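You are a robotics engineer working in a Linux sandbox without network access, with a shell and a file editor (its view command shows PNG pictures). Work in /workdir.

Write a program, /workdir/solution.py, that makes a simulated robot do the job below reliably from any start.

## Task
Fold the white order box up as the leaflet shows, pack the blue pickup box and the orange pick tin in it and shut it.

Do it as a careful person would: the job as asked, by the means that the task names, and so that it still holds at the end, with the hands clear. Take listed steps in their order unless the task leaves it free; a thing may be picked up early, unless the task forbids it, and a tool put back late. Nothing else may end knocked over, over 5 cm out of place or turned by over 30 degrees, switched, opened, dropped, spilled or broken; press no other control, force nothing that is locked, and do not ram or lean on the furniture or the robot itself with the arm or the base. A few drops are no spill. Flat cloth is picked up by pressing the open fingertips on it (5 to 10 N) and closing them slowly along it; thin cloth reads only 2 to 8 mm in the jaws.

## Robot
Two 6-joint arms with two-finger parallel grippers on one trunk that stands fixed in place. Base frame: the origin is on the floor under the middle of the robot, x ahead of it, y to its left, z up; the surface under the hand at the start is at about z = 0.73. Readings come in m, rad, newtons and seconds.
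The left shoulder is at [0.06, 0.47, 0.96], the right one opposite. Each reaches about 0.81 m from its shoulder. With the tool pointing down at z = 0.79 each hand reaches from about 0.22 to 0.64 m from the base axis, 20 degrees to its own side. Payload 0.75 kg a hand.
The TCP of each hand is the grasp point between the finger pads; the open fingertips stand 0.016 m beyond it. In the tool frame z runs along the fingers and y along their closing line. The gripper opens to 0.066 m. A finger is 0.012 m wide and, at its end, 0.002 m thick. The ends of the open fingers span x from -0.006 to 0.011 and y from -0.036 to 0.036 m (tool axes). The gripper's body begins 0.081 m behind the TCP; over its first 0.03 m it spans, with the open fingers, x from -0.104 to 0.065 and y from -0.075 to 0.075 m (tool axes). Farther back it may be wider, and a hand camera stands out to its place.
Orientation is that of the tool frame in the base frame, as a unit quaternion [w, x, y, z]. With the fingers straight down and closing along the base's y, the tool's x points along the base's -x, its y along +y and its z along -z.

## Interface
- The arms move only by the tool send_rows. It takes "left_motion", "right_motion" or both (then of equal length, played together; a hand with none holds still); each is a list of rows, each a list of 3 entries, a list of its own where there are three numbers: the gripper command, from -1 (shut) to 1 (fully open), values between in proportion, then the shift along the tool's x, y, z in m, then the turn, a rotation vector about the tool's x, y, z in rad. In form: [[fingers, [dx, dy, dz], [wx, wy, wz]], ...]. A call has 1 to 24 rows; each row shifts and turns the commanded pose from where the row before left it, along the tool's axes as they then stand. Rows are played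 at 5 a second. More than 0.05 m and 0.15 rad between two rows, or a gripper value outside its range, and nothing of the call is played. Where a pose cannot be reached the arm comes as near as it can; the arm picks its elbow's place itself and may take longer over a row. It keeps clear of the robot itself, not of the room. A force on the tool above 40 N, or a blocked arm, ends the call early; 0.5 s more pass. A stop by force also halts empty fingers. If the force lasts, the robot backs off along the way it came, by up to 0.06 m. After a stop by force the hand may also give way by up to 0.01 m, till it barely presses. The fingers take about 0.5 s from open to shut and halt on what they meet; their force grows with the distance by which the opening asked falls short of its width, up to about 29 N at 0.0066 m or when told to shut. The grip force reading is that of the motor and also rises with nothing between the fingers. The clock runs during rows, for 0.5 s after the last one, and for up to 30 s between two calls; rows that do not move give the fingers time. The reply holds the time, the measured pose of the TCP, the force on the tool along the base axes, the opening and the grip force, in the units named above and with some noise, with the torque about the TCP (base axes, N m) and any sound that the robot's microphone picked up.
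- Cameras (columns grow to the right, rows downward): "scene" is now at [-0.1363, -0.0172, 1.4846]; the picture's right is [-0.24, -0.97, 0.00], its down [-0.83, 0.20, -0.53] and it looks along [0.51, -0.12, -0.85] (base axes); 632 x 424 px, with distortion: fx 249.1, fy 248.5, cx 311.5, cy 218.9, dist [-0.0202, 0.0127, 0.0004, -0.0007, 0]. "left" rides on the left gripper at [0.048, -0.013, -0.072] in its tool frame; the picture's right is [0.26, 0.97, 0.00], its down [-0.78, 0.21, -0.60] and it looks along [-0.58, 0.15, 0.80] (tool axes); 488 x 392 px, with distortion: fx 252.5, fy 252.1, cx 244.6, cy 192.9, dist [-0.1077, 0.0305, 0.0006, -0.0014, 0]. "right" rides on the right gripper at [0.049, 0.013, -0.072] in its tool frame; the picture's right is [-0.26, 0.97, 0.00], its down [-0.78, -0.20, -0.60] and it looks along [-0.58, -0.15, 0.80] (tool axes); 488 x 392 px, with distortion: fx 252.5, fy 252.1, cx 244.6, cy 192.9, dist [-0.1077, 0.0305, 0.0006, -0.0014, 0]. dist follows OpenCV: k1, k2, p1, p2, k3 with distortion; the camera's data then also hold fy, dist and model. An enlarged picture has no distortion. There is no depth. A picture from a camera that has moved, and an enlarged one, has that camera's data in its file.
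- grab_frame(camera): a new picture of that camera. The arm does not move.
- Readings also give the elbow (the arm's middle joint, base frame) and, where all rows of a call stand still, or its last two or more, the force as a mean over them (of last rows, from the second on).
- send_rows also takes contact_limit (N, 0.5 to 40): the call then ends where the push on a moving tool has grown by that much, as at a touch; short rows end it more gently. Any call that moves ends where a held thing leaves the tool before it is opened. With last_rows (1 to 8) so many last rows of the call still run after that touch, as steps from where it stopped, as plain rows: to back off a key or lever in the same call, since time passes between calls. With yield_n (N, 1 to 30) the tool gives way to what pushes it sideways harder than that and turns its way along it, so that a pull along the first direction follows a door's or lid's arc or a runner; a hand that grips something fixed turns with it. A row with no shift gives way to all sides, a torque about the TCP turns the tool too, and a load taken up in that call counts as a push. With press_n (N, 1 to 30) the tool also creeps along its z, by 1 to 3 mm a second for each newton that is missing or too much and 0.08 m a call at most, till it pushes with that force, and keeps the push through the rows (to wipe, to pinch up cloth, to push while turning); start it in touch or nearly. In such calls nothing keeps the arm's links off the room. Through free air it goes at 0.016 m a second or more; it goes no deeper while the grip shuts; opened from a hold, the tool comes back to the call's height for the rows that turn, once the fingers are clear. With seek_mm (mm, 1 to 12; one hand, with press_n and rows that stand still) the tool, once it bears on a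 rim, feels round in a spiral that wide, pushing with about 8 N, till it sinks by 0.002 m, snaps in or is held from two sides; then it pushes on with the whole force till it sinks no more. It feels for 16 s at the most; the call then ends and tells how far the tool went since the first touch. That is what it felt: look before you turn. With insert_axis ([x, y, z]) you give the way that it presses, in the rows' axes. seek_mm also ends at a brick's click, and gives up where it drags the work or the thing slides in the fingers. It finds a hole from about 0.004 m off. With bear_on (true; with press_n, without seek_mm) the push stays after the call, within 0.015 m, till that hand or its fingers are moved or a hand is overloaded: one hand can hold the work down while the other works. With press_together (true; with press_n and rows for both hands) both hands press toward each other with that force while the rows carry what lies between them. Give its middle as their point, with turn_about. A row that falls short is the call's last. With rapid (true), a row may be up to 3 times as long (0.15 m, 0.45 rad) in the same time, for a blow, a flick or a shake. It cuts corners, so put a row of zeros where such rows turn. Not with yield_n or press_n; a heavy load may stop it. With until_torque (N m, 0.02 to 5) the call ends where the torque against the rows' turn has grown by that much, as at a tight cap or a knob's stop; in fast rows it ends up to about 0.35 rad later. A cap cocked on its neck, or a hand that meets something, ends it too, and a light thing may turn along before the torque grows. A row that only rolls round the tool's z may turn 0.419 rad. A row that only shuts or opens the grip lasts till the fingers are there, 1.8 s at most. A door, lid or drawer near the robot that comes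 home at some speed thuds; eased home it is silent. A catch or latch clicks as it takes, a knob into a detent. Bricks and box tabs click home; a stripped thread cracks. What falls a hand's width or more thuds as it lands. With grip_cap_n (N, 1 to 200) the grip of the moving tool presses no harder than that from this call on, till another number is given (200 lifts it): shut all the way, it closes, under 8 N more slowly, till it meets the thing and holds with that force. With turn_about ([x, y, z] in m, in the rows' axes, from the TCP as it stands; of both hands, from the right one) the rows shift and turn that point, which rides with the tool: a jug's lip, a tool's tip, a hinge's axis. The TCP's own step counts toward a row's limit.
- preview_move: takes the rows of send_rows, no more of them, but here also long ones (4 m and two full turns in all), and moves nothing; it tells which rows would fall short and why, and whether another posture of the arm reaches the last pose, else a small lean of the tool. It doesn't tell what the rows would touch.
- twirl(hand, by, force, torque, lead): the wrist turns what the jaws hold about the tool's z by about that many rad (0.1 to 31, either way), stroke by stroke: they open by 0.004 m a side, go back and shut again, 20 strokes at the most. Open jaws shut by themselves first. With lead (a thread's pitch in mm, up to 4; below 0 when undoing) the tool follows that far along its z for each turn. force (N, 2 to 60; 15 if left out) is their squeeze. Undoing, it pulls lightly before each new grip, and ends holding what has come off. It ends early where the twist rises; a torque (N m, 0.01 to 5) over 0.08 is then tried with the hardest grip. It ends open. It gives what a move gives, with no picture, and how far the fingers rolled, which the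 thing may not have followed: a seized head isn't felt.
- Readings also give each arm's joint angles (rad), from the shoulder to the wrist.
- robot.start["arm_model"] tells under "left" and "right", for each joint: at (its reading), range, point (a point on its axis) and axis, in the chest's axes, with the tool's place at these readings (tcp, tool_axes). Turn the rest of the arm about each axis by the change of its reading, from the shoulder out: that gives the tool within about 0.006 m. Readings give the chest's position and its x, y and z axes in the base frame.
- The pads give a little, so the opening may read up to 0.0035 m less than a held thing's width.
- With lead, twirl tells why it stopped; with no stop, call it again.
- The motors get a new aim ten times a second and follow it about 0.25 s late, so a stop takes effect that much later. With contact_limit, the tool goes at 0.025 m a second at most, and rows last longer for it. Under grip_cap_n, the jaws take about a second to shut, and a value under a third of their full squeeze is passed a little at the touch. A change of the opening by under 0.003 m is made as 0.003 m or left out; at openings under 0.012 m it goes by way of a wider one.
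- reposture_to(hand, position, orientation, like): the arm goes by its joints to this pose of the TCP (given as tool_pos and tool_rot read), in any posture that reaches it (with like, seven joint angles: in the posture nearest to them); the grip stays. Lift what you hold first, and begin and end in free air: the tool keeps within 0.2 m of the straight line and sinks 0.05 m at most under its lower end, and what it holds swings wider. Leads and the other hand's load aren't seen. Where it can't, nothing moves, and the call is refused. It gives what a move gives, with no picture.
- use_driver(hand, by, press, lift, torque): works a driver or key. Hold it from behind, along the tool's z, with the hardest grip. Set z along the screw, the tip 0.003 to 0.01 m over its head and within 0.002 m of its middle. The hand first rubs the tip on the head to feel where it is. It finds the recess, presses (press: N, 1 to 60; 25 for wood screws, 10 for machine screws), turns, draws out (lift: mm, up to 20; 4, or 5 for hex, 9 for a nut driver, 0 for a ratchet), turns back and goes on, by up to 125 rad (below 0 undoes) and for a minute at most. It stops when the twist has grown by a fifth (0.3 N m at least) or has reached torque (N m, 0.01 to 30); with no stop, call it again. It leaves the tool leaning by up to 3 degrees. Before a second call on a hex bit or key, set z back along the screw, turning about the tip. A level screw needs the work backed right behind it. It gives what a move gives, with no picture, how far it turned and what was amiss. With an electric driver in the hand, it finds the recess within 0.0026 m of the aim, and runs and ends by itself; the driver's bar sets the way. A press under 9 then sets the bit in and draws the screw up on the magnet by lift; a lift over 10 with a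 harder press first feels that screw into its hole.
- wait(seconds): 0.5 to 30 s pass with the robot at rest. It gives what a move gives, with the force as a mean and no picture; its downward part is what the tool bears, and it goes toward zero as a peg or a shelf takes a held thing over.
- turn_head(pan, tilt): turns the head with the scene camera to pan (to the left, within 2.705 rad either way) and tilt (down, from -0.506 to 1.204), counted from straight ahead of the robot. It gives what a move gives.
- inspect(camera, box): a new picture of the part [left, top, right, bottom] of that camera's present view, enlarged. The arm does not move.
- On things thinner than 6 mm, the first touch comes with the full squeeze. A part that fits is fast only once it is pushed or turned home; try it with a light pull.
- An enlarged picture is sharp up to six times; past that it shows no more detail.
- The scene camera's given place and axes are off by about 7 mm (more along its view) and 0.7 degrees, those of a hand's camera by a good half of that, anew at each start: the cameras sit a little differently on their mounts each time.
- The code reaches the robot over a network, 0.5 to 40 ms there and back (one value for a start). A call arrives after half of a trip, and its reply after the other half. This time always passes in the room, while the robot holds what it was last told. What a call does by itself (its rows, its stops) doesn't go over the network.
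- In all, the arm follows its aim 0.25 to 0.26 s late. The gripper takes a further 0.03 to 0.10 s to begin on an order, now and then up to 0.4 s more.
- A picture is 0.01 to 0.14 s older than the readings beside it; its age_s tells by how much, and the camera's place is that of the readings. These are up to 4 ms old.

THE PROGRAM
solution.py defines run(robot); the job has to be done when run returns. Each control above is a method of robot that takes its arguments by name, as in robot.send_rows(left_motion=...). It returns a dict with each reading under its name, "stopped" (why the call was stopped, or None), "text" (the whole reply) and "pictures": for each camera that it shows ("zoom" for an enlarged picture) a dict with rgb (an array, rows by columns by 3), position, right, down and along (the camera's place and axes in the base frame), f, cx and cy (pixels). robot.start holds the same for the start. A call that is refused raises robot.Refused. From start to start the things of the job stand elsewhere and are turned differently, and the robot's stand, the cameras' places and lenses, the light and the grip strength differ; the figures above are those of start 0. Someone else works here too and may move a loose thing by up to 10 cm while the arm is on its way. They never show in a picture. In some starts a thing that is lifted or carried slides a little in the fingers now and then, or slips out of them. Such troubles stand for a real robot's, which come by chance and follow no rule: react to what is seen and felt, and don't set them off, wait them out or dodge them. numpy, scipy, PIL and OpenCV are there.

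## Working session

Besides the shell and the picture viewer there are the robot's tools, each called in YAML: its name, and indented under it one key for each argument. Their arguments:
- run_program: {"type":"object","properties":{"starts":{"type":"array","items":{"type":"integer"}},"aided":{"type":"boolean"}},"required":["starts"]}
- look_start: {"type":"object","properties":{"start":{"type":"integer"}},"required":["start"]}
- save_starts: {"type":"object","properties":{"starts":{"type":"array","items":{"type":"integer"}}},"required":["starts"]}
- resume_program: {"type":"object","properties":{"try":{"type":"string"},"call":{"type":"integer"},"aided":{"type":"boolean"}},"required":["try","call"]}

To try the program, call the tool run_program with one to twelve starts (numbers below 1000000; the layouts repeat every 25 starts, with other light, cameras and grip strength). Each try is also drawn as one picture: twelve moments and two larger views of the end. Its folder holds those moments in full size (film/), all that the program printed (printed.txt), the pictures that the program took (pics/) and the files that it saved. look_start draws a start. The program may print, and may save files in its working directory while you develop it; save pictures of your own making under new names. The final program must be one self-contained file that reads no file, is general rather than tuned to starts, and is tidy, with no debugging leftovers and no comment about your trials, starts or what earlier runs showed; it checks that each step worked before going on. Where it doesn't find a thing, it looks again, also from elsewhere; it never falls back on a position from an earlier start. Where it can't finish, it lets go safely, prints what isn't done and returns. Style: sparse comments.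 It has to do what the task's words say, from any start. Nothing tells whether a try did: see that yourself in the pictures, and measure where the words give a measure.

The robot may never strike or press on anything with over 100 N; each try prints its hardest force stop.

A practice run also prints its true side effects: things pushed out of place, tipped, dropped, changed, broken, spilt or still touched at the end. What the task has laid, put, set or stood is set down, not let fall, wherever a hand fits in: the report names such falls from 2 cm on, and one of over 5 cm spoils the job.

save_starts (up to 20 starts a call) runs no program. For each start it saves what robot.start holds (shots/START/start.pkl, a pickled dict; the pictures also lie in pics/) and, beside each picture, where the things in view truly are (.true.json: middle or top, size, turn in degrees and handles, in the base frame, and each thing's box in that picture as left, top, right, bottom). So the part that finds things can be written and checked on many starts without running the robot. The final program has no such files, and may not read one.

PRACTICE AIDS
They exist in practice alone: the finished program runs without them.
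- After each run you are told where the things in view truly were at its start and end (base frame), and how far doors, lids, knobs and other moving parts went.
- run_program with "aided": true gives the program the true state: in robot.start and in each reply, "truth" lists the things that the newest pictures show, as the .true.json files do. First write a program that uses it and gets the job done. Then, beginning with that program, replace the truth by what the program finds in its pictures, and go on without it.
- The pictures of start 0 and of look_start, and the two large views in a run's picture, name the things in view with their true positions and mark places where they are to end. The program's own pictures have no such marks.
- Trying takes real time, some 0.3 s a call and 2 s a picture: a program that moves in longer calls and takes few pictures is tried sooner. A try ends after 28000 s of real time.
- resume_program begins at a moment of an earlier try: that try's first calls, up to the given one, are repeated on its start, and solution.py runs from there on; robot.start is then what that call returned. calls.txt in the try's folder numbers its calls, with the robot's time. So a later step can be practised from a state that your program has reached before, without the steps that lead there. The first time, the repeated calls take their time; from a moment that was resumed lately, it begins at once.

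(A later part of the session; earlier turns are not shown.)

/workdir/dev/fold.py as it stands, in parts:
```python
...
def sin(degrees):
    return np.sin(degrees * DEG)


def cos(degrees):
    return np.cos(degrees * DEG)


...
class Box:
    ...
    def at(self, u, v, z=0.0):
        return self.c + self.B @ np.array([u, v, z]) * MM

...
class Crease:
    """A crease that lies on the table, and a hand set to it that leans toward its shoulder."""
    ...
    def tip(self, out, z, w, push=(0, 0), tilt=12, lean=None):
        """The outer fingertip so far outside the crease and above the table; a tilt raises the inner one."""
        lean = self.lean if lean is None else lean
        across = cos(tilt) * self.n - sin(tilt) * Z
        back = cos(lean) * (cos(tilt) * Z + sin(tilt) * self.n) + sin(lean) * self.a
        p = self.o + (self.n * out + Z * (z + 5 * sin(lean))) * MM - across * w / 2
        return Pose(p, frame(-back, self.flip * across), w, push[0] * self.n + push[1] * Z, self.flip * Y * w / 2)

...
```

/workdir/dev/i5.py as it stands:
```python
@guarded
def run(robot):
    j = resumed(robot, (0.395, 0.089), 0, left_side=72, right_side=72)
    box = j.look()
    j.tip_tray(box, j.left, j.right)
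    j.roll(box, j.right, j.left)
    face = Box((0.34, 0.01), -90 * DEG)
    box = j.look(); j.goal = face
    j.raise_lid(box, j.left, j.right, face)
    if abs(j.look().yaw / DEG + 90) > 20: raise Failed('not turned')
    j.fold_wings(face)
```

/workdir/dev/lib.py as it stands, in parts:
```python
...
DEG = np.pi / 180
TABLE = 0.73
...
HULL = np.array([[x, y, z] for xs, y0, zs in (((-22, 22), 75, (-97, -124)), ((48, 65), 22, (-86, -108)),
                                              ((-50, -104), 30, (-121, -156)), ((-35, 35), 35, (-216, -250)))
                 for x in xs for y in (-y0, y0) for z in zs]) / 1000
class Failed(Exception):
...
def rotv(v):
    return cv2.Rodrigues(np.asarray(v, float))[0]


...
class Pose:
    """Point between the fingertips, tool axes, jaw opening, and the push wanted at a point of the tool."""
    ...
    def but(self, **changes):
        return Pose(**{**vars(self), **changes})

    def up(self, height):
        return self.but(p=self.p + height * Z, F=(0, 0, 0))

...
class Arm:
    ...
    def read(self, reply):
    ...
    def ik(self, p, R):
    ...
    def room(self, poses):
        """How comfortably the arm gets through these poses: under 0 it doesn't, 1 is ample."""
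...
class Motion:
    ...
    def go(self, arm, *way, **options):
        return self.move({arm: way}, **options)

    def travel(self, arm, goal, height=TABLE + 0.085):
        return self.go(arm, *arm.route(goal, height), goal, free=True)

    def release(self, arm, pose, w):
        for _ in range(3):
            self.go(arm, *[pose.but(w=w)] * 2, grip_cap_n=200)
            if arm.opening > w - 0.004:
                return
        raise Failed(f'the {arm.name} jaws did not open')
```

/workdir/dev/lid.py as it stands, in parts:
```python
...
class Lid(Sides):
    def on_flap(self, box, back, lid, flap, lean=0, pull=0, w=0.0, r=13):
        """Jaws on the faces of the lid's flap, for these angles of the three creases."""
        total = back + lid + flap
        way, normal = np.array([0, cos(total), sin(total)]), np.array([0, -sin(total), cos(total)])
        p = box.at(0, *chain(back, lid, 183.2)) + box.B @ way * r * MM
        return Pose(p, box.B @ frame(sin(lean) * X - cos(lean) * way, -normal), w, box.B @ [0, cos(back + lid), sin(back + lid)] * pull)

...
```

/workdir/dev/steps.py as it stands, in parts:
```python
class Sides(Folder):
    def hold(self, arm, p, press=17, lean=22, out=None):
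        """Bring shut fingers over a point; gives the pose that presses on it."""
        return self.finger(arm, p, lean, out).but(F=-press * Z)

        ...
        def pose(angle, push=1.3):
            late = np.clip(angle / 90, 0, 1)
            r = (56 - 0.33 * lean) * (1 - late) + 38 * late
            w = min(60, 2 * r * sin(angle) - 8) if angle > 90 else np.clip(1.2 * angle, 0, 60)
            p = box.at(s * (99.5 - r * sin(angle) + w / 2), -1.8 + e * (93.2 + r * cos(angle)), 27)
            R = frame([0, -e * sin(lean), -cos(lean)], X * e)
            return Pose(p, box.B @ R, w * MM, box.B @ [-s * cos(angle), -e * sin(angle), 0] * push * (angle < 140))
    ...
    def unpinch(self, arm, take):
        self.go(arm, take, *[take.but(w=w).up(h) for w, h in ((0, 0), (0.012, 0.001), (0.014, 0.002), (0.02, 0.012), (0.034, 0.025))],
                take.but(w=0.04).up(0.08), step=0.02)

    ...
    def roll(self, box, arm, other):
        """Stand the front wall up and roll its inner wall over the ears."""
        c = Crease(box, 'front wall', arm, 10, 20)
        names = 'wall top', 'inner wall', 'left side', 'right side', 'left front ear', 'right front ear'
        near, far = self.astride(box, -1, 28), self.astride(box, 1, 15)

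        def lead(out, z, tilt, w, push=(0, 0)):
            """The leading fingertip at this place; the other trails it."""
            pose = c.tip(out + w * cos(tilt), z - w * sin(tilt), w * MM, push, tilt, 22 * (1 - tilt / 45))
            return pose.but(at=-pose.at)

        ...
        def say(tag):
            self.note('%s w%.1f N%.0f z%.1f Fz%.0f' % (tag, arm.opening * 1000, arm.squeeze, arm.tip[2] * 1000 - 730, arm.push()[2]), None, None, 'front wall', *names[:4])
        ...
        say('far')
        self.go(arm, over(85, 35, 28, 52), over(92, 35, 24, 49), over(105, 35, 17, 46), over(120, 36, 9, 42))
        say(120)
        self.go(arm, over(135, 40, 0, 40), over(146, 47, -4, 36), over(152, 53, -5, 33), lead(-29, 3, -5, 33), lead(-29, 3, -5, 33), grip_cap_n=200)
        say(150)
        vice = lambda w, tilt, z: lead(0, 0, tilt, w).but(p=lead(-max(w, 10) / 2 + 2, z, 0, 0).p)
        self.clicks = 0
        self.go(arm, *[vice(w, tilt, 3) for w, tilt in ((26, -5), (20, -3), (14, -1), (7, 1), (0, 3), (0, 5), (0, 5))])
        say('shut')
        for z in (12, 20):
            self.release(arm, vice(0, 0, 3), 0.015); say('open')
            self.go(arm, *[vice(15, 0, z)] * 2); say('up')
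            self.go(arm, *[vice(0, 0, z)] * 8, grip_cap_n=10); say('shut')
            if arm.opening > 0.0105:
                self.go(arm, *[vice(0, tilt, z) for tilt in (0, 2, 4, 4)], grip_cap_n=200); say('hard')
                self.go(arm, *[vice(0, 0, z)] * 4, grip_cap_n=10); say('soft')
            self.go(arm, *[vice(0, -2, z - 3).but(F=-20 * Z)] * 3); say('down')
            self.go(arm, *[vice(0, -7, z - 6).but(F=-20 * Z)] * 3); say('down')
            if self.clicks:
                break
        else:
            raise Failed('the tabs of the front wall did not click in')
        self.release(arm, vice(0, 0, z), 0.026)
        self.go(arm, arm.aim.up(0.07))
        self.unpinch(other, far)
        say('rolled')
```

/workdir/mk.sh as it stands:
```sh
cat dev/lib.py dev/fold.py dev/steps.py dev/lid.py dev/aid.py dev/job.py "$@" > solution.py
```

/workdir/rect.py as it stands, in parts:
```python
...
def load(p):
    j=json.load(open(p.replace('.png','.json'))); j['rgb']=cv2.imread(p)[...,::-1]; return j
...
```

resume_program:
  try: "054_start10"
  call: 164
  aided: true

```text
start 10: the program ran to its end; ended at 197 s after 77 calls; force stops 0; side effects: wj box is still touched; wj box front is still touched; wj box inner is still touched; wj box right side is still touched; picture: runs/059_start10/film.png
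truly, at the start (base frame, m): white order box middle [0.447, 0.113, 0.731], turned 2.0 degrees; blue pickup box middle [0.499, -0.257, 0.749], turned -179.0 degrees; white order box inside top [0.447, 0.115, 0.733], turned 2.0 degrees; orange pick tin middle [0.501, -0.17, 0.747], turned 173.0 degrees; white order box left side middle [0.33, 0.109, 0.731], turned to 0.0 degrees (shut 90.0, open 0.0); white order box inner wall middle [0.453, -0.065, 0.731], turned to 0.0 degrees (shut 90.0, open 0.0); order board middle [0.5, -0.215, 0.734], turned 178.0 degrees; white order box wall top middle [0.452, -0.037, 0.731], turned to -0.0 degrees (shut 90.0, open 0.0); white order box left front ear middle [0.335, -0.013, 0.731], turned to -0.0 degrees (shut 90.0, open 0.0); white order box left back ear middle [0.326, 0.23, 0.731], turned to 0.0 degrees (shut 90.0, open 0.0); white order box front wall middle [0.451, -0.009, 0.731], turned to -0.0 degrees (shut 90.0, open 0.0); white order box back wall middle [0.443, 0.235, 0.731], turned to -0.0 degrees (shut 90.0, open 0.0); white order box right front ear middle [0.568, -0.005, 0.731], turned to -0.0 degrees (shut 90.0, open 0.0); white order box left lid wing middle [0.332, 0.351, 0.731], turned to 0.0 degrees (shut 90.0, open 0.0); white order box right side middle [0.564, 0.117, 0.731], turned to 0.0 degrees (shut 90.0, open 0.0); white order box lid middle [0.438, 0.351, 0.731], turned to 0.0 degrees (shut 90.0, open 0.0)
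truly, at the end (base frame, m): white order box middle [0.399, 0.086, 0.731], turned 4.0 degrees; blue pickup box middle [0.499, -0.257, 0.749], turned -179.0 degrees; white order box inside top [0.399, 0.088, 0.733], turned 4.0 degrees; orange pick tin middle [0.501, -0.17, 0.747], turned 173.0 degrees; white order box right side middle [0.49, 0.092, 0.757], turned to 91.7 degrees (shut 90.0, open 0.0); white order box left front ear middle [0.343, -0.012, 0.757], turned to 89.6 degrees (shut 90.0, open 0.0); white order box front wall middle [0.406, -0.011, 0.757], turned to 90.0 degrees (shut 90.0, open 0.0); white order box inner wall middle [0.405, -0.004, 0.759], turned to 109.5 degrees (shut 90.0, open 0.0); white order box wall top middle [0.405, -0.007, 0.783], turned to 70.5 degrees (shut 90.0, open 0.0); white order box right back ear middle [0.455, 0.184, 0.756], turned to 88.6 degrees (shut 90.0, open 0.0); white order box right front ear middle [0.467, -0.003, 0.756], turned to 89.6 degrees (shut 90.0, open 0.0); white order box left side middle [0.307, 0.08, 0.757], turned to 88.3 degrees (shut 90.0, open 0.0); white order box back wall middle [0.391, 0.207, 0.731], turned to 0.0 degrees (shut 90.0, open 0.0); white order box left back ear middle [0.329, 0.176, 0.757], turned to 87.7 degrees (shut 90.0, open 0.0); white order box right lid wing middle [0.489, 0.334, 0.732], turned to 1.3 degrees (shut 90.0, open 0.0); white order box lid middle [0.383, 0.324, 0.732], turned to -0.0 degrees (shut 90.0, open 0.0)
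truly, parts that move: white order box left side turns from 90 (shut) to 0 (open) degrees: 0 at the start, 0 to 92 on the way, 88.3 at the end; white order box inner wall turns from 90 (shut) to 0 (open) degrees: 0 at the start, 0 to 111.2 on the way, 109.5 at the end; white order box wall top turns from 90 (shut) to 0 (open) degrees: -0 at the start, -0 to 98 on the way, 70.5 at the end; white order box left front ear turns from 90 (shut) to 0 (open) degrees: -0 at the start, -0 to 90.5 on the way, 89.6 at the end; white order box left back ear turns from 90 (shut) to 0 (open) degrees: 0 at the start, 0 to 88 on the way, 87.7 at the end; white order box front wall turns from 90 (shut) to 0 (open) degrees: -0 at the start, -0.1 to 90.5 on the way, 90 at the end; white order box back wall turns from 90 (shut) to 0 (open) degrees: -0 at the start, -2.8 to -0 on the way, 0 at the end; white order box right front ear turns from 90 (shut) to 0 (open) degrees: -0 at the start, -0 to 121.9 on the way, 89.6 at the end
gripped 11.7  87.8 -0.0 [398  93] 0 1
tipped  92.0 38.8 -2.8 [398  70] 62 1
under w0.0 N25 z5.4 Fz-1  7.5 1.3 0.0 92.0 69.8 [398  93] 0 1
90 w0.0 N26 z82.9 Fz-5  80.4 8.5 7.2 92.0 69.8 [399  94] 0 1
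75 w56.5 N3 z45.4 Fz-7  90.1 62.6 13.8 92.0 75.5 [399  94] 0 1
let go w56.4 N3 z44.6 Fz-8  90.5 65.4 12.0 90.1 76.6 [400  94] 0 0
far w56.1 N1 z40.3 Fz-4  90.2 75.1 10.1 88.6 91.5 [399  92] 0 2
120 w42.4 N1 z27.9 Fz-3  89.6 98.0 37.7 89.9 91.5 [399  92] 0 2
150 w33.1 N0 z9.5 Fz3  89.5 96.9 56.9 90.0 91.5 [399  92] 0 2
shut w8.7 N32 z8.8 Fz-3  90.0 68.9 111.2 88.3 91.7 [399  91] 0 2
open w15.0 N1 z7.0 Fz-1  89.5 69.9 105.5 88.3 91.7 [399  90] 0 3
up w15.1 N2 z9.2 Fz6  89.6 69.9 105.5 88.3 91.7 [399  90] 0 3
shut w8.9 N8 z10.3 Fz3  90.0 69.6 110.4 88.3 91.7 [399  89] 0 3
down w9.2 N10 z7.1 Fz-16  90.0 70.1 110.0 88.3 91.7 [399  89] 0 3
down w10.0 N12 z8.2 Fz-17  90.0 69.9 110.0 88.3 91.7 [399  89] 0 3
open w15.1 N0 z7.1 Fz-3  89.7 69.8 107.1 88.3 91.7 [399  89] 0 3
up w15.4 N0 z16.1 Fz2  89.7 69.8 106.9 88.3 91.7 [399  88] 0 4
shut w8.5 N21 z18.4 Fz2  90.0 69.6 110.5 88.3 91.7 [399  88] 0 4
down w8.5 N22 z18.3 Fz-19  89.9 70.5 109.6 88.3 91.7 [399  88] 0 4
down w10.3 N9 z8.4 Fz-13  90.0 70.5 109.5 88.3 91.7 [399  88] 0 4
FAILED the tabs of the front wall did not click in ['run:654']
```

```bash
cd /workdir
python - <<'E'
s=open('dev/steps.py').read()
a=s.index("        say('shut')\n        for z in (12, 20):")
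s=s[:a]+'''        say('shut')
        for _ in range(4):
            if arm.opening < 0.0105:
                break
            self.go(arm, *[vice(0, tilt, 3) for tilt in (0, -5, -5, 0, 6, 6)])
            say('rock')
        press = self.hold(other, box.at(52, -100, 53), 24, 45, -box.B @ Y)
        self.unpinch(other, far)
        self.travel(other, press.up(0.02), TABLE + 0.085)
        self.go(arm, *[vice(0, 0, 3)] * 3, grip_cap_n=10)
        self.go(other, press.up(0), press, press, step=0.007)
        say('press')
        for _ in range(3):
            if self.clicks:
                break
            self.release(arm, vice(0, 0, 3), 0.014)
            say('open')
            self.go(arm, *[vice(0, 0, 3)] * 8, grip_cap_n=20)
            say('again')
        self.release(arm, vice(0, 0, 3), 0.026)
        self.go(arm, arm.aim.up(0.07))
        self.go(other, press.up(0), press.up(0.04))
        say('rolled')
        if not self.clicks:
            raise Failed('the tabs of the front wall did not click in')
'''
s=s.replace("c = Crease(box, 'front wall', arm, 10, 20)","c = Crease(box, 'front wall', arm, 20, 20)")
open('dev/steps.py','w').write(s)
E
sh mk.sh dev/i5.py; python mock.py 10 | cut -c1-200 | grep -E "UNR|TOO|Err|FAIL"
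```

```text
UNR HANDS 16 ['roll:458'] 0.029
UNR HANDS 19 ['roll:471'] 0.016
UNR HANDS 20 ['roll:472'] 0.016
UNR HANDS 21 ['roll:473'] 0.017
UNR HANDS 22 ['roll:482', 'release:221'] 0.011
UNR HANDS 23 ['roll:483'] 0.016
UNR HANDS 24 ['roll:484'] 0.026
UNR HANDS 25 ['raise_lid:516'] 0.007
UNR HANDS 33 ['raise_lid:531'] 0.022
UNR HANDS 34 ['raise_lid:531'] 0.028
UNR HANDS 47 ['fold_wings:576', 'both:558'] 0.029
UNR HANDS 49 ['fold_wings:576', 'both:558'] 0.03
```

```bash
cd /workdir; python - <<'E'
s=open('dev/steps.py').read()
s=s.replace("box.at(52, -100, 53), 24, 45, -box.B @ Y)","box.at(68, -100, 53), 24, 45, box.B @ [-sin(12), -cos(12), 0])")
s=s.replace("""        self.release(arm, vice(0, 0, 3), 0.026)
        self.go(arm, arm.aim.up(0.07))
        self.go(other, press.up(0), press.up(0.04))
""","""        self.go(other, press.up(0), press.up(0.015), press.up(0.03).but(p=press.p + box.B @ [0, 0.1, 0.05]))
        self.release(arm, vice(0, 0, 3), 0.026)
        self.go(arm, arm.aim.up(0.07))
""")
s=s.replace("arm, 20, 20)","arm, 25, 20)")
open('dev/steps.py','w').write(s)
E
sh mk.sh dev/i5.py; python mock.py 10 | cut -c1-200 | grep -E "UNR|TOO|Err|FAIL"
```

```text
UNR HANDS 20 ['roll:472'] 0.027
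UNR HANDS 21 ['roll:473'] 0.028
UNR HANDS 22 ['roll:482'] 0.02
UNR HANDS 32 ['raise_lid:531'] 0.023
UNR HANDS 33 ['raise_lid:531'] 0.029
UNR HANDS 46 ['fold_wings:576', 'both:558'] 0.029
UNR HANDS 48 ['fold_wings:576', 'both:558'] 0.029
```

resume_program:
  try: "054_start10"
  call: 164
  aided: true

```text
start 10: the program ran to its end; ended at 208 s after 81 calls; force stops 0; side effects: none; picture: runs/060_start10/film.png
truly, at the start (base frame, m): white order box middle [0.447, 0.113, 0.731], turned 2.0 degrees; blue pickup box middle [0.499, -0.257, 0.749], turned -179.0 degrees; white order box inside top [0.447, 0.115, 0.733], turned 2.0 degrees; orange pick tin middle [0.501, -0.17, 0.747], turned 173.0 degrees; white order box left side middle [0.33, 0.109, 0.731], turned to 0.0 degrees (shut 90.0, open 0.0); white order box inner wall middle [0.453, -0.065, 0.731], turned to 0.0 degrees (shut 90.0, open 0.0); order board middle [0.5, -0.215, 0.734], turned 178.0 degrees; white order box wall top middle [0.452, -0.037, 0.731], turned to -0.0 degrees (shut 90.0, open 0.0); white order box left front ear middle [0.335, -0.013, 0.731], turned to -0.0 degrees (shut 90.0, open 0.0); white order box left back ear middle [0.326, 0.23, 0.731], turned to 0.0 degrees (shut 90.0, open 0.0); white order box front wall middle [0.451, -0.009, 0.731], turned to -0.0 degrees (shut 90.0, open 0.0); white order box back wall middle [0.443, 0.235, 0.731], turned to -0.0 degrees (shut 90.0, open 0.0); white order box right front ear middle [0.568, -0.005, 0.731], turned to -0.0 degrees (shut 90.0, open 0.0); white order box left lid wing middle [0.332, 0.351, 0.731], turned to 0.0 degrees (shut 90.0, open 0.0); white order box right side middle [0.564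, 0.117, 0.731], turned to 0.0 degrees (shut 90.0, open 0.0); white order box lid middle [0.438, 0.351, 0.731], turned to 0.0 degrees (shut 90.0, open 0.0)
truly, at the end (base frame, m): white order box middle [0.406, 0.082, 0.732], turned 1.0 degrees; blue pickup box middle [0.499, -0.257, 0.749], turned -179.0 degrees; white order box inside top [0.406, 0.084, 0.733], turned 1.0 degrees; orange pick tin middle [0.501, -0.17, 0.747], turned 173.0 degrees; white order box wall top middle [0.408, -0.012, 0.782], turned to 77.7 degrees (shut 90.0, open 0.0); white order box left front ear middle [0.345, -0.013, 0.757], turned to 89.6 degrees (shut 90.0, open 0.0); white order box inner wall middle [0.408, -0.008, 0.758], turned to 101.3 degrees (shut 90.0, open 0.0); white order box front wall middle [0.408, -0.015, 0.757], turned to 89.6 degrees (shut 90.0, open 0.0); white order box right side middle [0.498, 0.084, 0.757], turned to 88.6 degrees (shut 90.0, open 0.0); white order box right back ear middle [0.468, 0.177, 0.757], turned to 88.6 degrees (shut 90.0, open 0.0); white order box left side middle [0.314, 0.08, 0.757], turned to 88.6 degrees (shut 90.0, open 0.0); white order box right front ear middle [0.47, -0.01, 0.757], turned to 89.6 degrees (shut 90.0, open 0.0); white order box back wall middle [0.403, 0.204, 0.731], turned to -0.0 degrees (shut 90.0, open 0.0); white order box left back ear middle [0.34, 0.175, 0.757], turned to 87.8 degrees (shut 90.0, open 0.0); white order box right lid wing middle [0.508, 0.326, 0.732], turned to 1.3 degrees (shut 90.0, open 0.0); white order box lid middle [0.401, 0.32, 0.731], turned to 0.0 degrees (shut 90.0, open 0.0)
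truly, parts that move: white order box left side turns from 90 (shut) to 0 (open) degrees: 0 at the start, 0 to 92 on the way, 88.6 at the end; white order box inner wall turns from 90 (shut) to 0 (open) degrees: 0 at the start, 0 to 110.5 on the way, 101.3 at the end; white order box wall top turns from 90 (shut) to 0 (open) degrees: -0 at the start, -0 to 97.8 on the way, 77.7 at the end; white order box left front ear turns from 90 (shut) to 0 (open) degrees: -0 at the start, -0 to 90.5 on the way, 89.6 at the end; white order box left back ear turns from 90 (shut) to 0 (open) degrees: 0 at the start, 0 to 88 on the way, 87.8 at the end; white order box front wall turns from 90 (shut) to 0 (open) degrees: -0 at the start, -0.1 to 90.5 on the way, 89.6 at the end; white order box back wall turns from 90 (shut) to 0 (open) degrees: -0 at the start, -2.8 to -0 on the way, -0 at the end; white order box right front ear turns from 90 (shut) to 0 (open) degrees: -0 at the start, -0 to 122.9 on the way, 89.6 at the end
gripped 7.9  90.9 -0.0 [397  93] 0 1
tipped  92.0 38.2 -2.8 [398  70] 63 0
under w0.0 N25 z5.6 Fz2  7.6 1.3 0.0 92.0 69.8 [398  93] 0 0
90 w0.0 N26 z82.8 Fz-6  80.8 8.0 6.7 92.0 69.8 [399  95] 0 1
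75 w56.4 N2 z44.9 Fz-4  90.1 64.0 13.6 92.0 76.2 [399  95] 0 1
let go w56.4 N2 z44.5 Fz-5  90.5 66.6 11.9 89.7 77.3 [401  94] 0 0
far w56.1 N1 z39.9 Fz-3  90.2 76.3 10.0 88.6 91.5 [398  93] 0 1
120 w42.4 N1 z28.1 Fz-3  89.0 97.8 39.0 90.0 91.5 [398  92] 0 2
150 w33.0 N0 z9.2 Fz4  88.8 96.8 60.2 90.0 91.5 [398  92] 0 2
shut w8.9 N24 z8.3 Fz-4  90.0 69.6 110.5 88.3 91.7 [398  92] 0 2
press w8.5 N22 z8.7 Fz-3  89.9 76.5 103.9 88.6 90.2 [405  85] 0 1
open w14.5 N0 z8.8 Fz-3  89.6 76.5 102.4 88.5 89.3 [405  85] 0 1
again w8.5 N24 z8.8 Fz-4  89.7 77.4 103.0 88.6 88.6 [405  85] 0 1
open w14.5 N0 z8.9 Fz-6  89.6 77.3 101.6 88.6 88.6 [405  85] 0 1
again w8.5 N18 z8.9 Fz-5  89.7 77.7 102.7 88.6 88.6 [405  85] 0 1
open w13.7 N0 z8.9 Fz-7  89.6 77.6 101.4 88.6 88.6 [405  85] 0 1
again w8.5 N21 z8.9 Fz-6  89.7 77.9 102.4 88.6 88.6 [404  84] 0 1
rolled w25.6 N0 z69.3 Fz2  89.6 77.7 101.3 88.6 88.6 [406  84] 0 1
FAILED the tabs of the front wall did not click in ['run:661']
```

```bash
cd /workdir; python - <<'E'
s=open('dev/steps.py').read()
a=s.index("        press = self.hold(other, box.at(68")
s=s[:a]+'''        self.unpinch(other, far)
        self.go(arm, *[vice(0, 0, 3)] * 3, grip_cap_n=10)
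        for attempt, v in enumerate((-93, -88, -98, -91, -95)):
            press = self.hold(other, box.at(70, v, 52), 16 + 3 * attempt, 35, box.B @ [-sin(12), -cos(12), 0])
            self.travel(other, press.up(0.018), TABLE + (0.07 if attempt else 0.085))
            self.go(other, press.up(0), press, press, step=0.007)
            say('press')
            if not self.clicks:
                self.release(arm, vice(0, 0, 3), 0.014)
                self.go(arm, *[vice(0, 0, 3)] * 6, grip_cap_n=10)
                say('again')
            self.go(other, press.up(0), press.up(0.018))
            if self.clicks:
                break
        self.go(other, press.up(0.03).but(p=press.p + box.B @ [0, 0.1, 0.05]))
        self.release(arm, vice(0, 0, 3), 0.026)
        self.go(arm, arm.aim.up(0.07))
        say('rolled')
        if not self.clicks:
            raise Failed('the tabs of the front wall did not click in')
'''
open('dev/steps.py','w').write(s)
E
sh mk.sh dev/i5.py; python mock.py 10 | cut -c1-200 | grep -E "UNR|TOO|Err|FAIL"
```

```text
UNR HANDS 20 ['roll:473'] 0.025
UNR HANDS 21 ['roll:474'] 0.027
UNR HANDS 22 ['roll:480'] 0.028
UNR HANDS 33 ['raise_lid:532'] 0.023
UNR HANDS 34 ['raise_lid:532'] 0.028
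UNR HANDS 47 ['fold_wings:577', 'both:559'] 0.029
UNR HANDS 49 ['fold_wings:577', 'both:559'] 0.029
```

resume_program:
  try: "054_start10"
  call: 164
  aided: true

```text
start 10: the program ran to its end; ended at 298 s after 177 calls; force stops 0; side effects: none; picture: runs/061_start10/film.png
truly, at the start (base frame, m): white order box middle [0.447, 0.113, 0.731], turned 2.0 degrees; blue pickup box middle [0.499, -0.257, 0.749], turned -179.0 degrees; white order box inside top [0.447, 0.115, 0.733], turned 2.0 degrees; orange pick tin middle [0.501, -0.17, 0.747], turned 173.0 degrees; white order box left side middle [0.33, 0.109, 0.731], turned to 0.0 degrees (shut 90.0, open 0.0); white order box inner wall middle [0.453, -0.065, 0.731], turned to 0.0 degrees (shut 90.0, open 0.0); order board middle [0.5, -0.215, 0.734], turned 178.0 degrees; white order box wall top middle [0.452, -0.037, 0.731], turned to -0.0 degrees (shut 90.0, open 0.0); white order box left front ear middle [0.335, -0.013, 0.731], turned to -0.0 degrees (shut 90.0, open 0.0); white order box left back ear middle [0.326, 0.23, 0.731], turned to 0.0 degrees (shut 90.0, open 0.0); white order box front wall middle [0.451, -0.009, 0.731], turned to -0.0 degrees (shut 90.0, open 0.0); white order box back wall middle [0.443, 0.235, 0.731], turned to -0.0 degrees (shut 90.0, open 0.0); white order box right front ear middle [0.568, -0.005, 0.731], turned to -0.0 degrees (shut 90.0, open 0.0); white order box left lid wing middle [0.332, 0.351, 0.731], turned to 0.0 degrees (shut 90.0, open 0.0); white order box right side middle [0.564, 0.117, 0.731], turned to 0.0 degrees (shut 90.0, open 0.0); white order box lid middle [0.438, 0.351, 0.731], turned to 0.0 degrees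 (shut 90.0, open 0.0)
truly, at the end (base frame, m): white order box middle [0.308, -0.04, 0.731], turned -83.0 degrees; blue pickup box middle [0.499, -0.257, 0.749], turned -179.0 degrees; white order box inside top [0.31, -0.04, 0.733], turned -83.0 degrees; orange pick tin middle [0.501, -0.17, 0.747], turned 173.0 degrees; white order box right lid wing middle [0.502, -0.112, 0.836], turned to 70.0 degrees (shut 90.0, open 0.0); white order box left lid wing middle [0.48, 0.075, 0.836], turned to 69.0 degrees (shut 90.0, open 0.0); white order box lid middle [0.504, -0.017, 0.822], turned to 36.1 degrees (shut 90.0, open 0.0); white order box right back ear middle [0.409, -0.093, 0.757], turned to 87.9 degrees (shut 90.0, open 0.0); white order box lid flap middle [0.568, -0.01, 0.914], turned to -1.3 degrees (shut 90.0, open 0.0); white order box back wall middle [0.428, -0.026, 0.74], turned to 18.7 degrees (shut 90.0, open 0.0); white order box left back ear middle [0.395, 0.035, 0.757], turned to 87.3 degrees (shut 90.0, open 0.0); order board middle [0.5, -0.215, 0.734], turned 178.0 degrees; white order box right side middle [0.319, -0.131, 0.757], turned to 88.8 degrees (shut 90.0, open 0.0); white order box left side middle [0.298, 0.052, 0.757], turned to 88.8 degrees (shut 90.0, open 0.0); white order box wall top middle [0.215, -0.051, 0.782], turned to 80.3 degrees (shut 90.0, open 0.0); white order box inner wall middle [0.219, -0.05, 0.758], turned to 98.7 degrees (shut 90.0, open 0.0)
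truly, parts that move: white order box left side turns from 90 (shut) to 0 (open) degrees: 0 at the start, 0 to 92 on the way, 88.8 at the end; white order box inner wall turns from 90 (shut) to 0 (open) degrees: 0 at the start, 0 to 111 on the way, 98.7 at the end; white order box wall top turns from 90 (shut) to 0 (open) degrees: -0 at the start, -0 to 97.5 on the way, 80.3 at the end; white order box left front ear turns from 90 (shut) to 0 (open) degrees: -0 at the start, -0 to 90.3 on the way, 89.6 at the end; white order box left back ear turns from 90 (shut) to 0 (open) degrees: 0 at the start, 0 to 88 on the way, 87.3 at the end; white order box front wall turns from 90 (shut) to 0 (open) degrees: -0 at the start, -0.1 to 90.5 on the way, 90.5 at the end; white order box back wall turns from 90 (shut) to 0 (open) degrees: -0 at the start, -2.8 to 31.2 on the way, 18.7 at the end; white order box right front ear turns from 90 (shut) to 0 (open) degrees: -0 at the start, -0 to 123.2 on the way, 89.6 at the end
gripped 9.7  89.8 -0.0 [397  92] 0 0
tipped  92.0 39.4 -2.8 [398  69] 62 0
under w0.0 N25 z5.1 Fz-1  7.6 1.3 0.0 92.0 69.8 [398  92] 0 0
90 w0.0 N26 z82.2 Fz-5  81.1 7.9 6.6 91.9 69.8 [399  94] 0 1
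75 w56.4 N3 z44.6 Fz-5  90.1 64.3 13.7 92.0 76.5 [399  94] 0 1
let go w56.4 N3 z43.9 Fz-6  90.5 66.8 12.2 88.2 77.6 [400  93] 0 0
far w55.9 N2 z39.2 Fz-2  90.5 77.4 9.5 88.7 91.5 [397  91] 0 1
120 w42.8 N1 z26.5 Fz-2  88.2 97.5 40.1 90.1 91.5 [397  91] 0 2
150 w32.9 N0 z9.4 Fz3  88.7 96.9 59.5 90.0 91.5 [397  91] 0 2
shut w8.5 N33 z8.5 Fz-5  90.0 69.1 111.0 88.3 91.7 [397  91] 0 2
press w8.9 N12 z8.7 Fz-1  89.9 77.0 103.3 88.7 88.7 [404  85] 0 1
again w8.9 N11 z8.6 Fz-4  89.7 77.9 102.4 88.6 88.6 [404  84] 0 1
press w8.9 N10 z8.7 Fz-3  89.7 77.9 102.5 88.6 88.6 [404  84] 0 1
again w9.0 N9 z8.9 Fz-4  89.7 78.5 101.9 88.6 88.6 [404  84] 0 1
   heard: click, click
press w9.0 N9 z8.9 Fz-4  89.6 80.6 99.8 88.7 88.7 [404  84] 0 1
rolled w26.0 N0 z70.6 Fz1  89.5 80.0 99.1 88.7 88.7 [405  84] 0 1
front 8.3  80.7 99.8 [406  79] 0 1
gripped 23.4 19.0  ? 5.5 0.2 [409  80] 0 1
A 2.4 [ 6. 10. -3.]  ? 57.9 -1.8 [404  82] 1 3
B 2.5 [5. 6. 3.]  ? 97.2 -6.6 [404  82] 1 3
D 2.4 [2. 1. 0.]  ? 64.5 -0.5 [404  82] 1 3
turned  29.0 66.4 -1.8 [332  24] 0 -89
centred  28.5 65.6 -1.2 [327  13] 0 -91
taken [(2, [0, -2, -4]), (2, [0, -2, -2])]  28.9 65.8 0.3 -1.1 [332  12] 0 -90
(60, 60) [(3, [2, -3, -2]), (2, [-2, -2, -1])]  25.3 67.9 53.2 58.1 [326   9] 0 -89
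(142, 45) [(3, [5, -8, -3]), (2, [1, 1, -2])]  23.6 69.6 133.1 47.1 [325   0] 0 -86
(70, 70) [(2, [4, -2, -3]), (2, [-3, -5, -1])]  23.5 69.2 71.2 66.6 [324  14] 0 -91
(60, 142) [(2, [3, -2, -2]), (2, [-6, -8, -1])]  21.5 70.0 62.3 135.8 [319  18] 1 -92
(68, 68) [(2, [2, -3, -2]), (2, [-6, -4, -1])]  24.1 68.7 68.4 66.7 [324  14] 0 -90
free [(30, [-1, 0, -2]), (30, [0, -1, -2])]  22.7 42.0 67.2 66.8 [324  11] 0 -89
backed [(43, [-8, 7, -4]), (39, [7, 7, -3])]  23.1 46.4 96.1 98.2 [299  12] 0 -90
round [(27, [-2, 2, -5]), (26, [-1, 2, -2])]  21.2 40.3 72.1 70.3 [302 -52] 1 -77
pinched [(0, [0, 1, -4]), (0, [-3, 1, -1])]  20.4 38.9 69.3 70.2 [310 -40] 0 -83
rest [(45, [1, 3, -4]), (45, [-1, 5, 0])]  18.7 36.1 69.0 70.0 [310 -40] 0 -83
```

```bash
cd /workdir
ls runs/061_start10/pics | grep png | tr '\n' ' '; tail -n +88 runs/061_start10/calls.txt | grep -v preview | head -60 | tr '\n' ';'
```

```text
189_zoom.png 192_scene.png 200_scene.png 203_scene.png 213_scene.png 216_scene.png 219_scene.png 222_scene.png 229_scene.png 232_scene.png 235_scene.png 238_scene.png 247_scene.png 252_scene.png 259_scene.png 264_scene.png 271_scene.png 280_scene.png 281_scene.png 288_scene.png 297_scene.png 300_scene.png 303_scene.png 306_scene.png 311_scene.png 314_scene.png 315_scene.png 329_scene.png 332_scene.png 335_scene.png 338_scene.png 341_scene.png 344_scene.png 347_scene.png 348_scene.png 349_zoom.png 354_scene.png 355_scene.png 356_zoom.png 359_scene.png 362_scene.png 363_scene.png 364_zoom.png 367_scene.png 368_scene.png 369_zoom.png 88 67.9 s send_rows;90 68.9 s send_rows;92 69.9 s send_rows;94 70.9 s send_rows;96 71.9 s send_rows;98 72.9 s send_rows;99 72.9 s grab_frame;101 74.9 s send_rows;103 77.1 s send_rows;104 77.1 s grab_frame;106 81.5 s send_rows;108 85.7 s send_rows;110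 86.7 s send_rows;111 87.5 s reposture_to;112 88.2 s reposture_to;113 88.3 s grab_frame;115 89.8 s send_rows;117 93.4 s send_rows;119 94.4 s send_rows;120 94.4 s grab_frame;122 98.5 s send_rows;124 100.0 s send_rows;126 104.2 s send_rows;127 104.2 s grab_frame;129 106.0 s send_rows;130 106.0 s grab_frame;132 108.6 s send_rows;134 112.8 s send_rows;135 112.8 s grab_frame;137 114.6 s send_rows;138 114.7 s grab_frame;140 116.7 s send_rows;141 116.7 s grab_frame;143 119.3 s send_rows;145 120.9 s send_rows;147 125.0 s send_rows;148 125.1 s grab_frame;150 126.8 s send_rows;151 126.9 s grab_frame;153 129.9 s send_rows;155 134.1 s send_rows;156 134.1 s grab_frame;158 135.9 s send_rows;159 135.9 s grab_frame;161 137.9 s send_rows;162 137.9 s grab_frame;163 138.0 s grab_frame;164 138.0 s inspect;165 138.8 s reposture_to;166 139.6 s reposture_to;167 139.6 s grab_frame;169 142.4 s send_rows;171 144.3 s send_rows;173 147.6 s send_rows;174 147.7 s grab_frame;176 150.5 s send_rows;177 150.6 s grab_frame;179 153.3 s send_rows;181 155.3 s send_rows;183 159.7 s send_rows;
```

```bash
cd /workdir; cat > crop.py <<'E'
import sys,glob,cv2,numpy as np
d=sorted(glob.glob('runs/*'))[-1] if sys.argv[1]=='last' else glob.glob('runs/%s*'%sys.argv[1])[0]
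ns=sys.argv[2].split(','); x0,y0,x1,y1=map(int,(sys.argv[3] if len(sys.argv)>3 else '170,70,380,260').split(','))
ims=[]
for n in ns:
    im=cv2.imread(glob.glob(f'{d}/pics/{n}_*.png')[0])[y0:y1,x0:x1]; k=520/(x1-x0); im=cv2.resize(im,None,fx=k,fy=k,interpolation=cv2.INTER_CUBIC); im=(255*(im/255.)**0.7).astype(np.uint8)
    cv2.putText(im,n,(4,16),0,0.5,(0,255,255),1); ims.append(im)
n=min(3,len(ims))
while len(ims)%n: ims.append(ims[0]*0)
cv2.imwrite('v/m.png',np.vstack([np.hstack(ims[i:i+n]) for i in range(0,len(ims),n)]))
E
python crop.py 061 297,300,303,315,347,354
```

```text
(no output)
```

View /workdir/v/m.png

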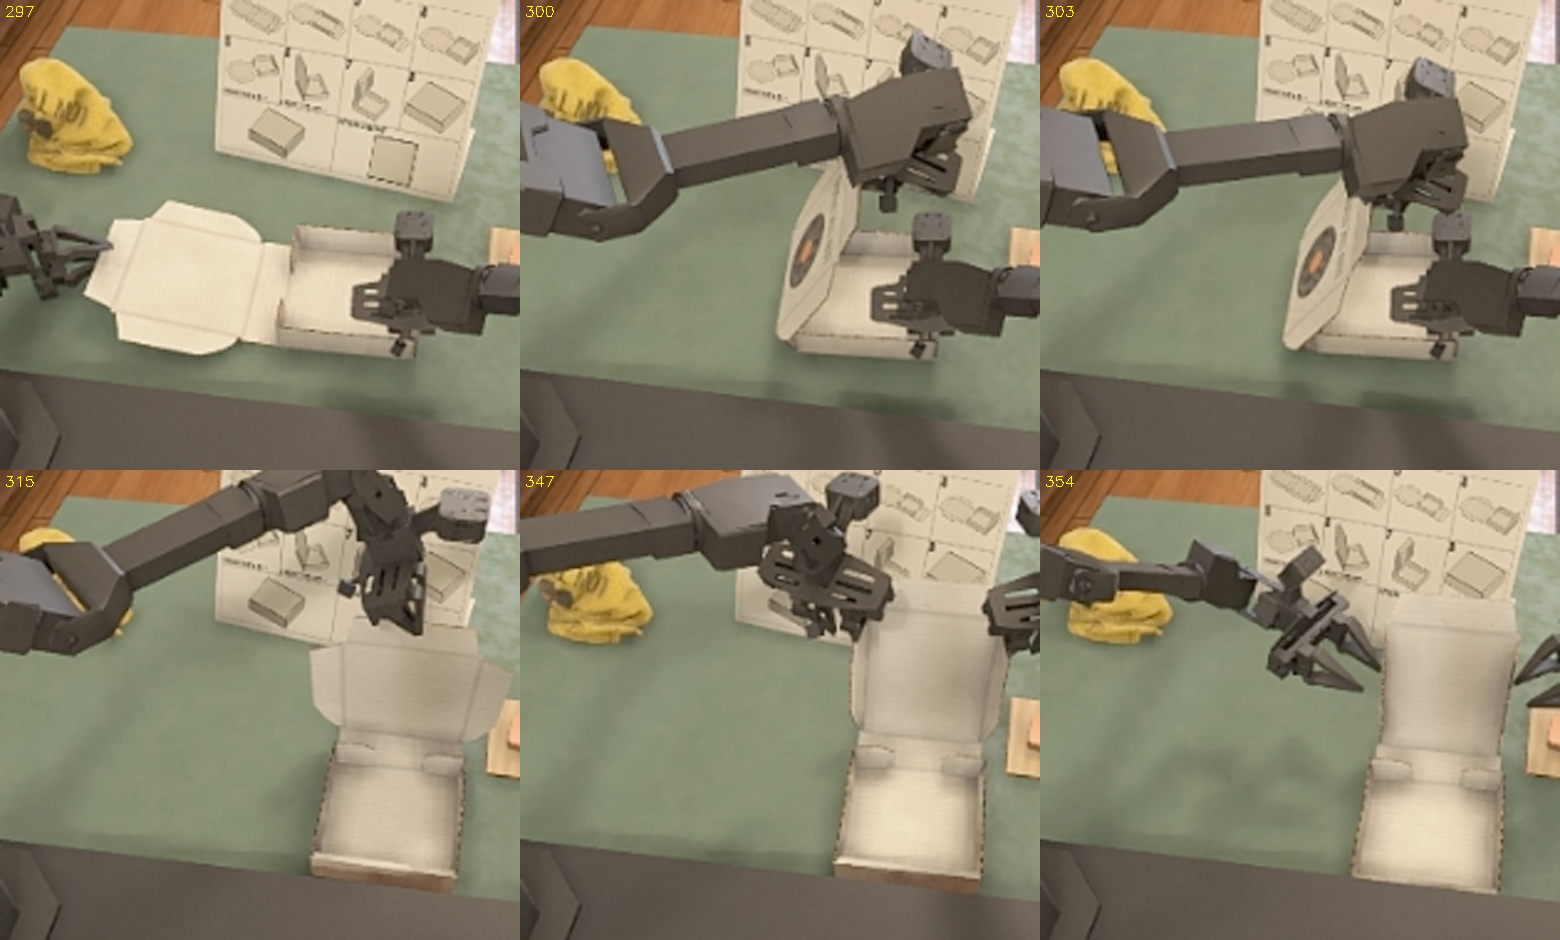

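```bash
cd /workdir; cat dev/lib.py dev/fold.py dev/steps.py dev/lid.py > /tmp/m.py; cat >> /tmp/m.py <<'E'
import pickle
class R: start=pickle.load(open('shots/10/start.pkl','rb'))
m=Lid(R); np.set_printoptions(precision=2,suppress=True)
box=Box((0.40,0.085),0)
for t in (8,11,14):
  for lean in (15,25,35,45):
    Q,foot=rotv(X*t*DEG),box.at(0,-100)
    out=[]
    for r in (60,8):
        p=m.on_flap(box,0,0,0,lean,r=r); p=Pose(foot+Q@(p.p-foot),Q@p.R)
        q,re=m.left.ik(p.p,p.R); out+=[round(m.left.room([p]),2),q,round(re,2),round((p.p+HULL@p.R.T)[:,2].min()-TABLE,3)]
    print(t,lean,*out)
E
python /tmp/m.py
```

```text
8 15 1.0 [ 0.62  0.84  2.01 -1.19  1.54  1.33] 0.37 0.007 1.0 [ 0.49  0.84  2.1  -1.32  1.48  1.41] 0.35 0.0
8 25 1.0 [ 0.66  0.82  2.14 -1.33  1.49  1.45] 0.34 0.006 1.0 [ 0.51  0.83  2.23 -1.49  1.45  1.55] 0.32 -0.001
8 35 1.0 [ 0.68  0.81  2.27 -1.5   1.46  1.59] 0.31 0.004 1.0 [ 0.51  0.84  2.35 -1.68  1.46  1.7 ] 0.29 -0.003
8 45 -0.33 [ 0.67  0.82  2.39 -1.69  1.48  1.74] 0.28 0.003 -0.33 [ 0.48  0.87  2.46 -1.89  1.53  1.85] 0.26 -0.005
11 15 1.0 [ 0.61  0.72  2.07 -1.19  1.51  1.29] 0.36 0.038 1.0 [ 0.48  0.73  2.16 -1.32  1.45  1.37] 0.34 0.028
11 25 1.0 [ 0.64  0.69  2.2  -1.34  1.45  1.41] 0.33 0.036 1.0 [ 0.5   0.71  2.29 -1.49  1.41  1.51] 0.3 0.026
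11 35 1.0 [ 0.66  0.68  2.33 -1.51  1.42  1.55] 0.29 0.034 1.0 [ 0.49  0.71  2.42 -1.69  1.41  1.67] 0.27 0.024
11 45 -0.33 [ 0.65  0.69  2.45 -1.71  1.44  1.71] 0.26 0.031 -0.33 [ 0.46  0.74  2.53 -1.92  1.48  1.83] 0.24 0.021
14 15 1.0 [ 0.59  0.6   2.12 -1.18  1.48  1.23] 0.35 0.068 1.0 [ 0.46  0.61  2.21 -1.32  1.41  1.31] 0.33 0.055
14 25 1.0 [ 0.62  0.57  2.25 -1.34  1.42  1.35] 0.31 0.066 1.0 [ 0.47  0.58  2.34 -1.5   1.36  1.45] 0.29 0.053
14 35 1.0 [ 0.64  0.54  2.39 -1.52  1.38  1.5 ] 0.28 0.063 1.0 [ 0.47  0.58  2.47 -1.71  1.36  1.62] 0.26 0.05
14 45 0.62 [ 0.63  0.55  2.51 -1.73  1.39  1.66] 0.24 0.06 -0.01 [ 0.43  0.6   2.58 -1.95  1.41  1.79] 0.22 0.047
```

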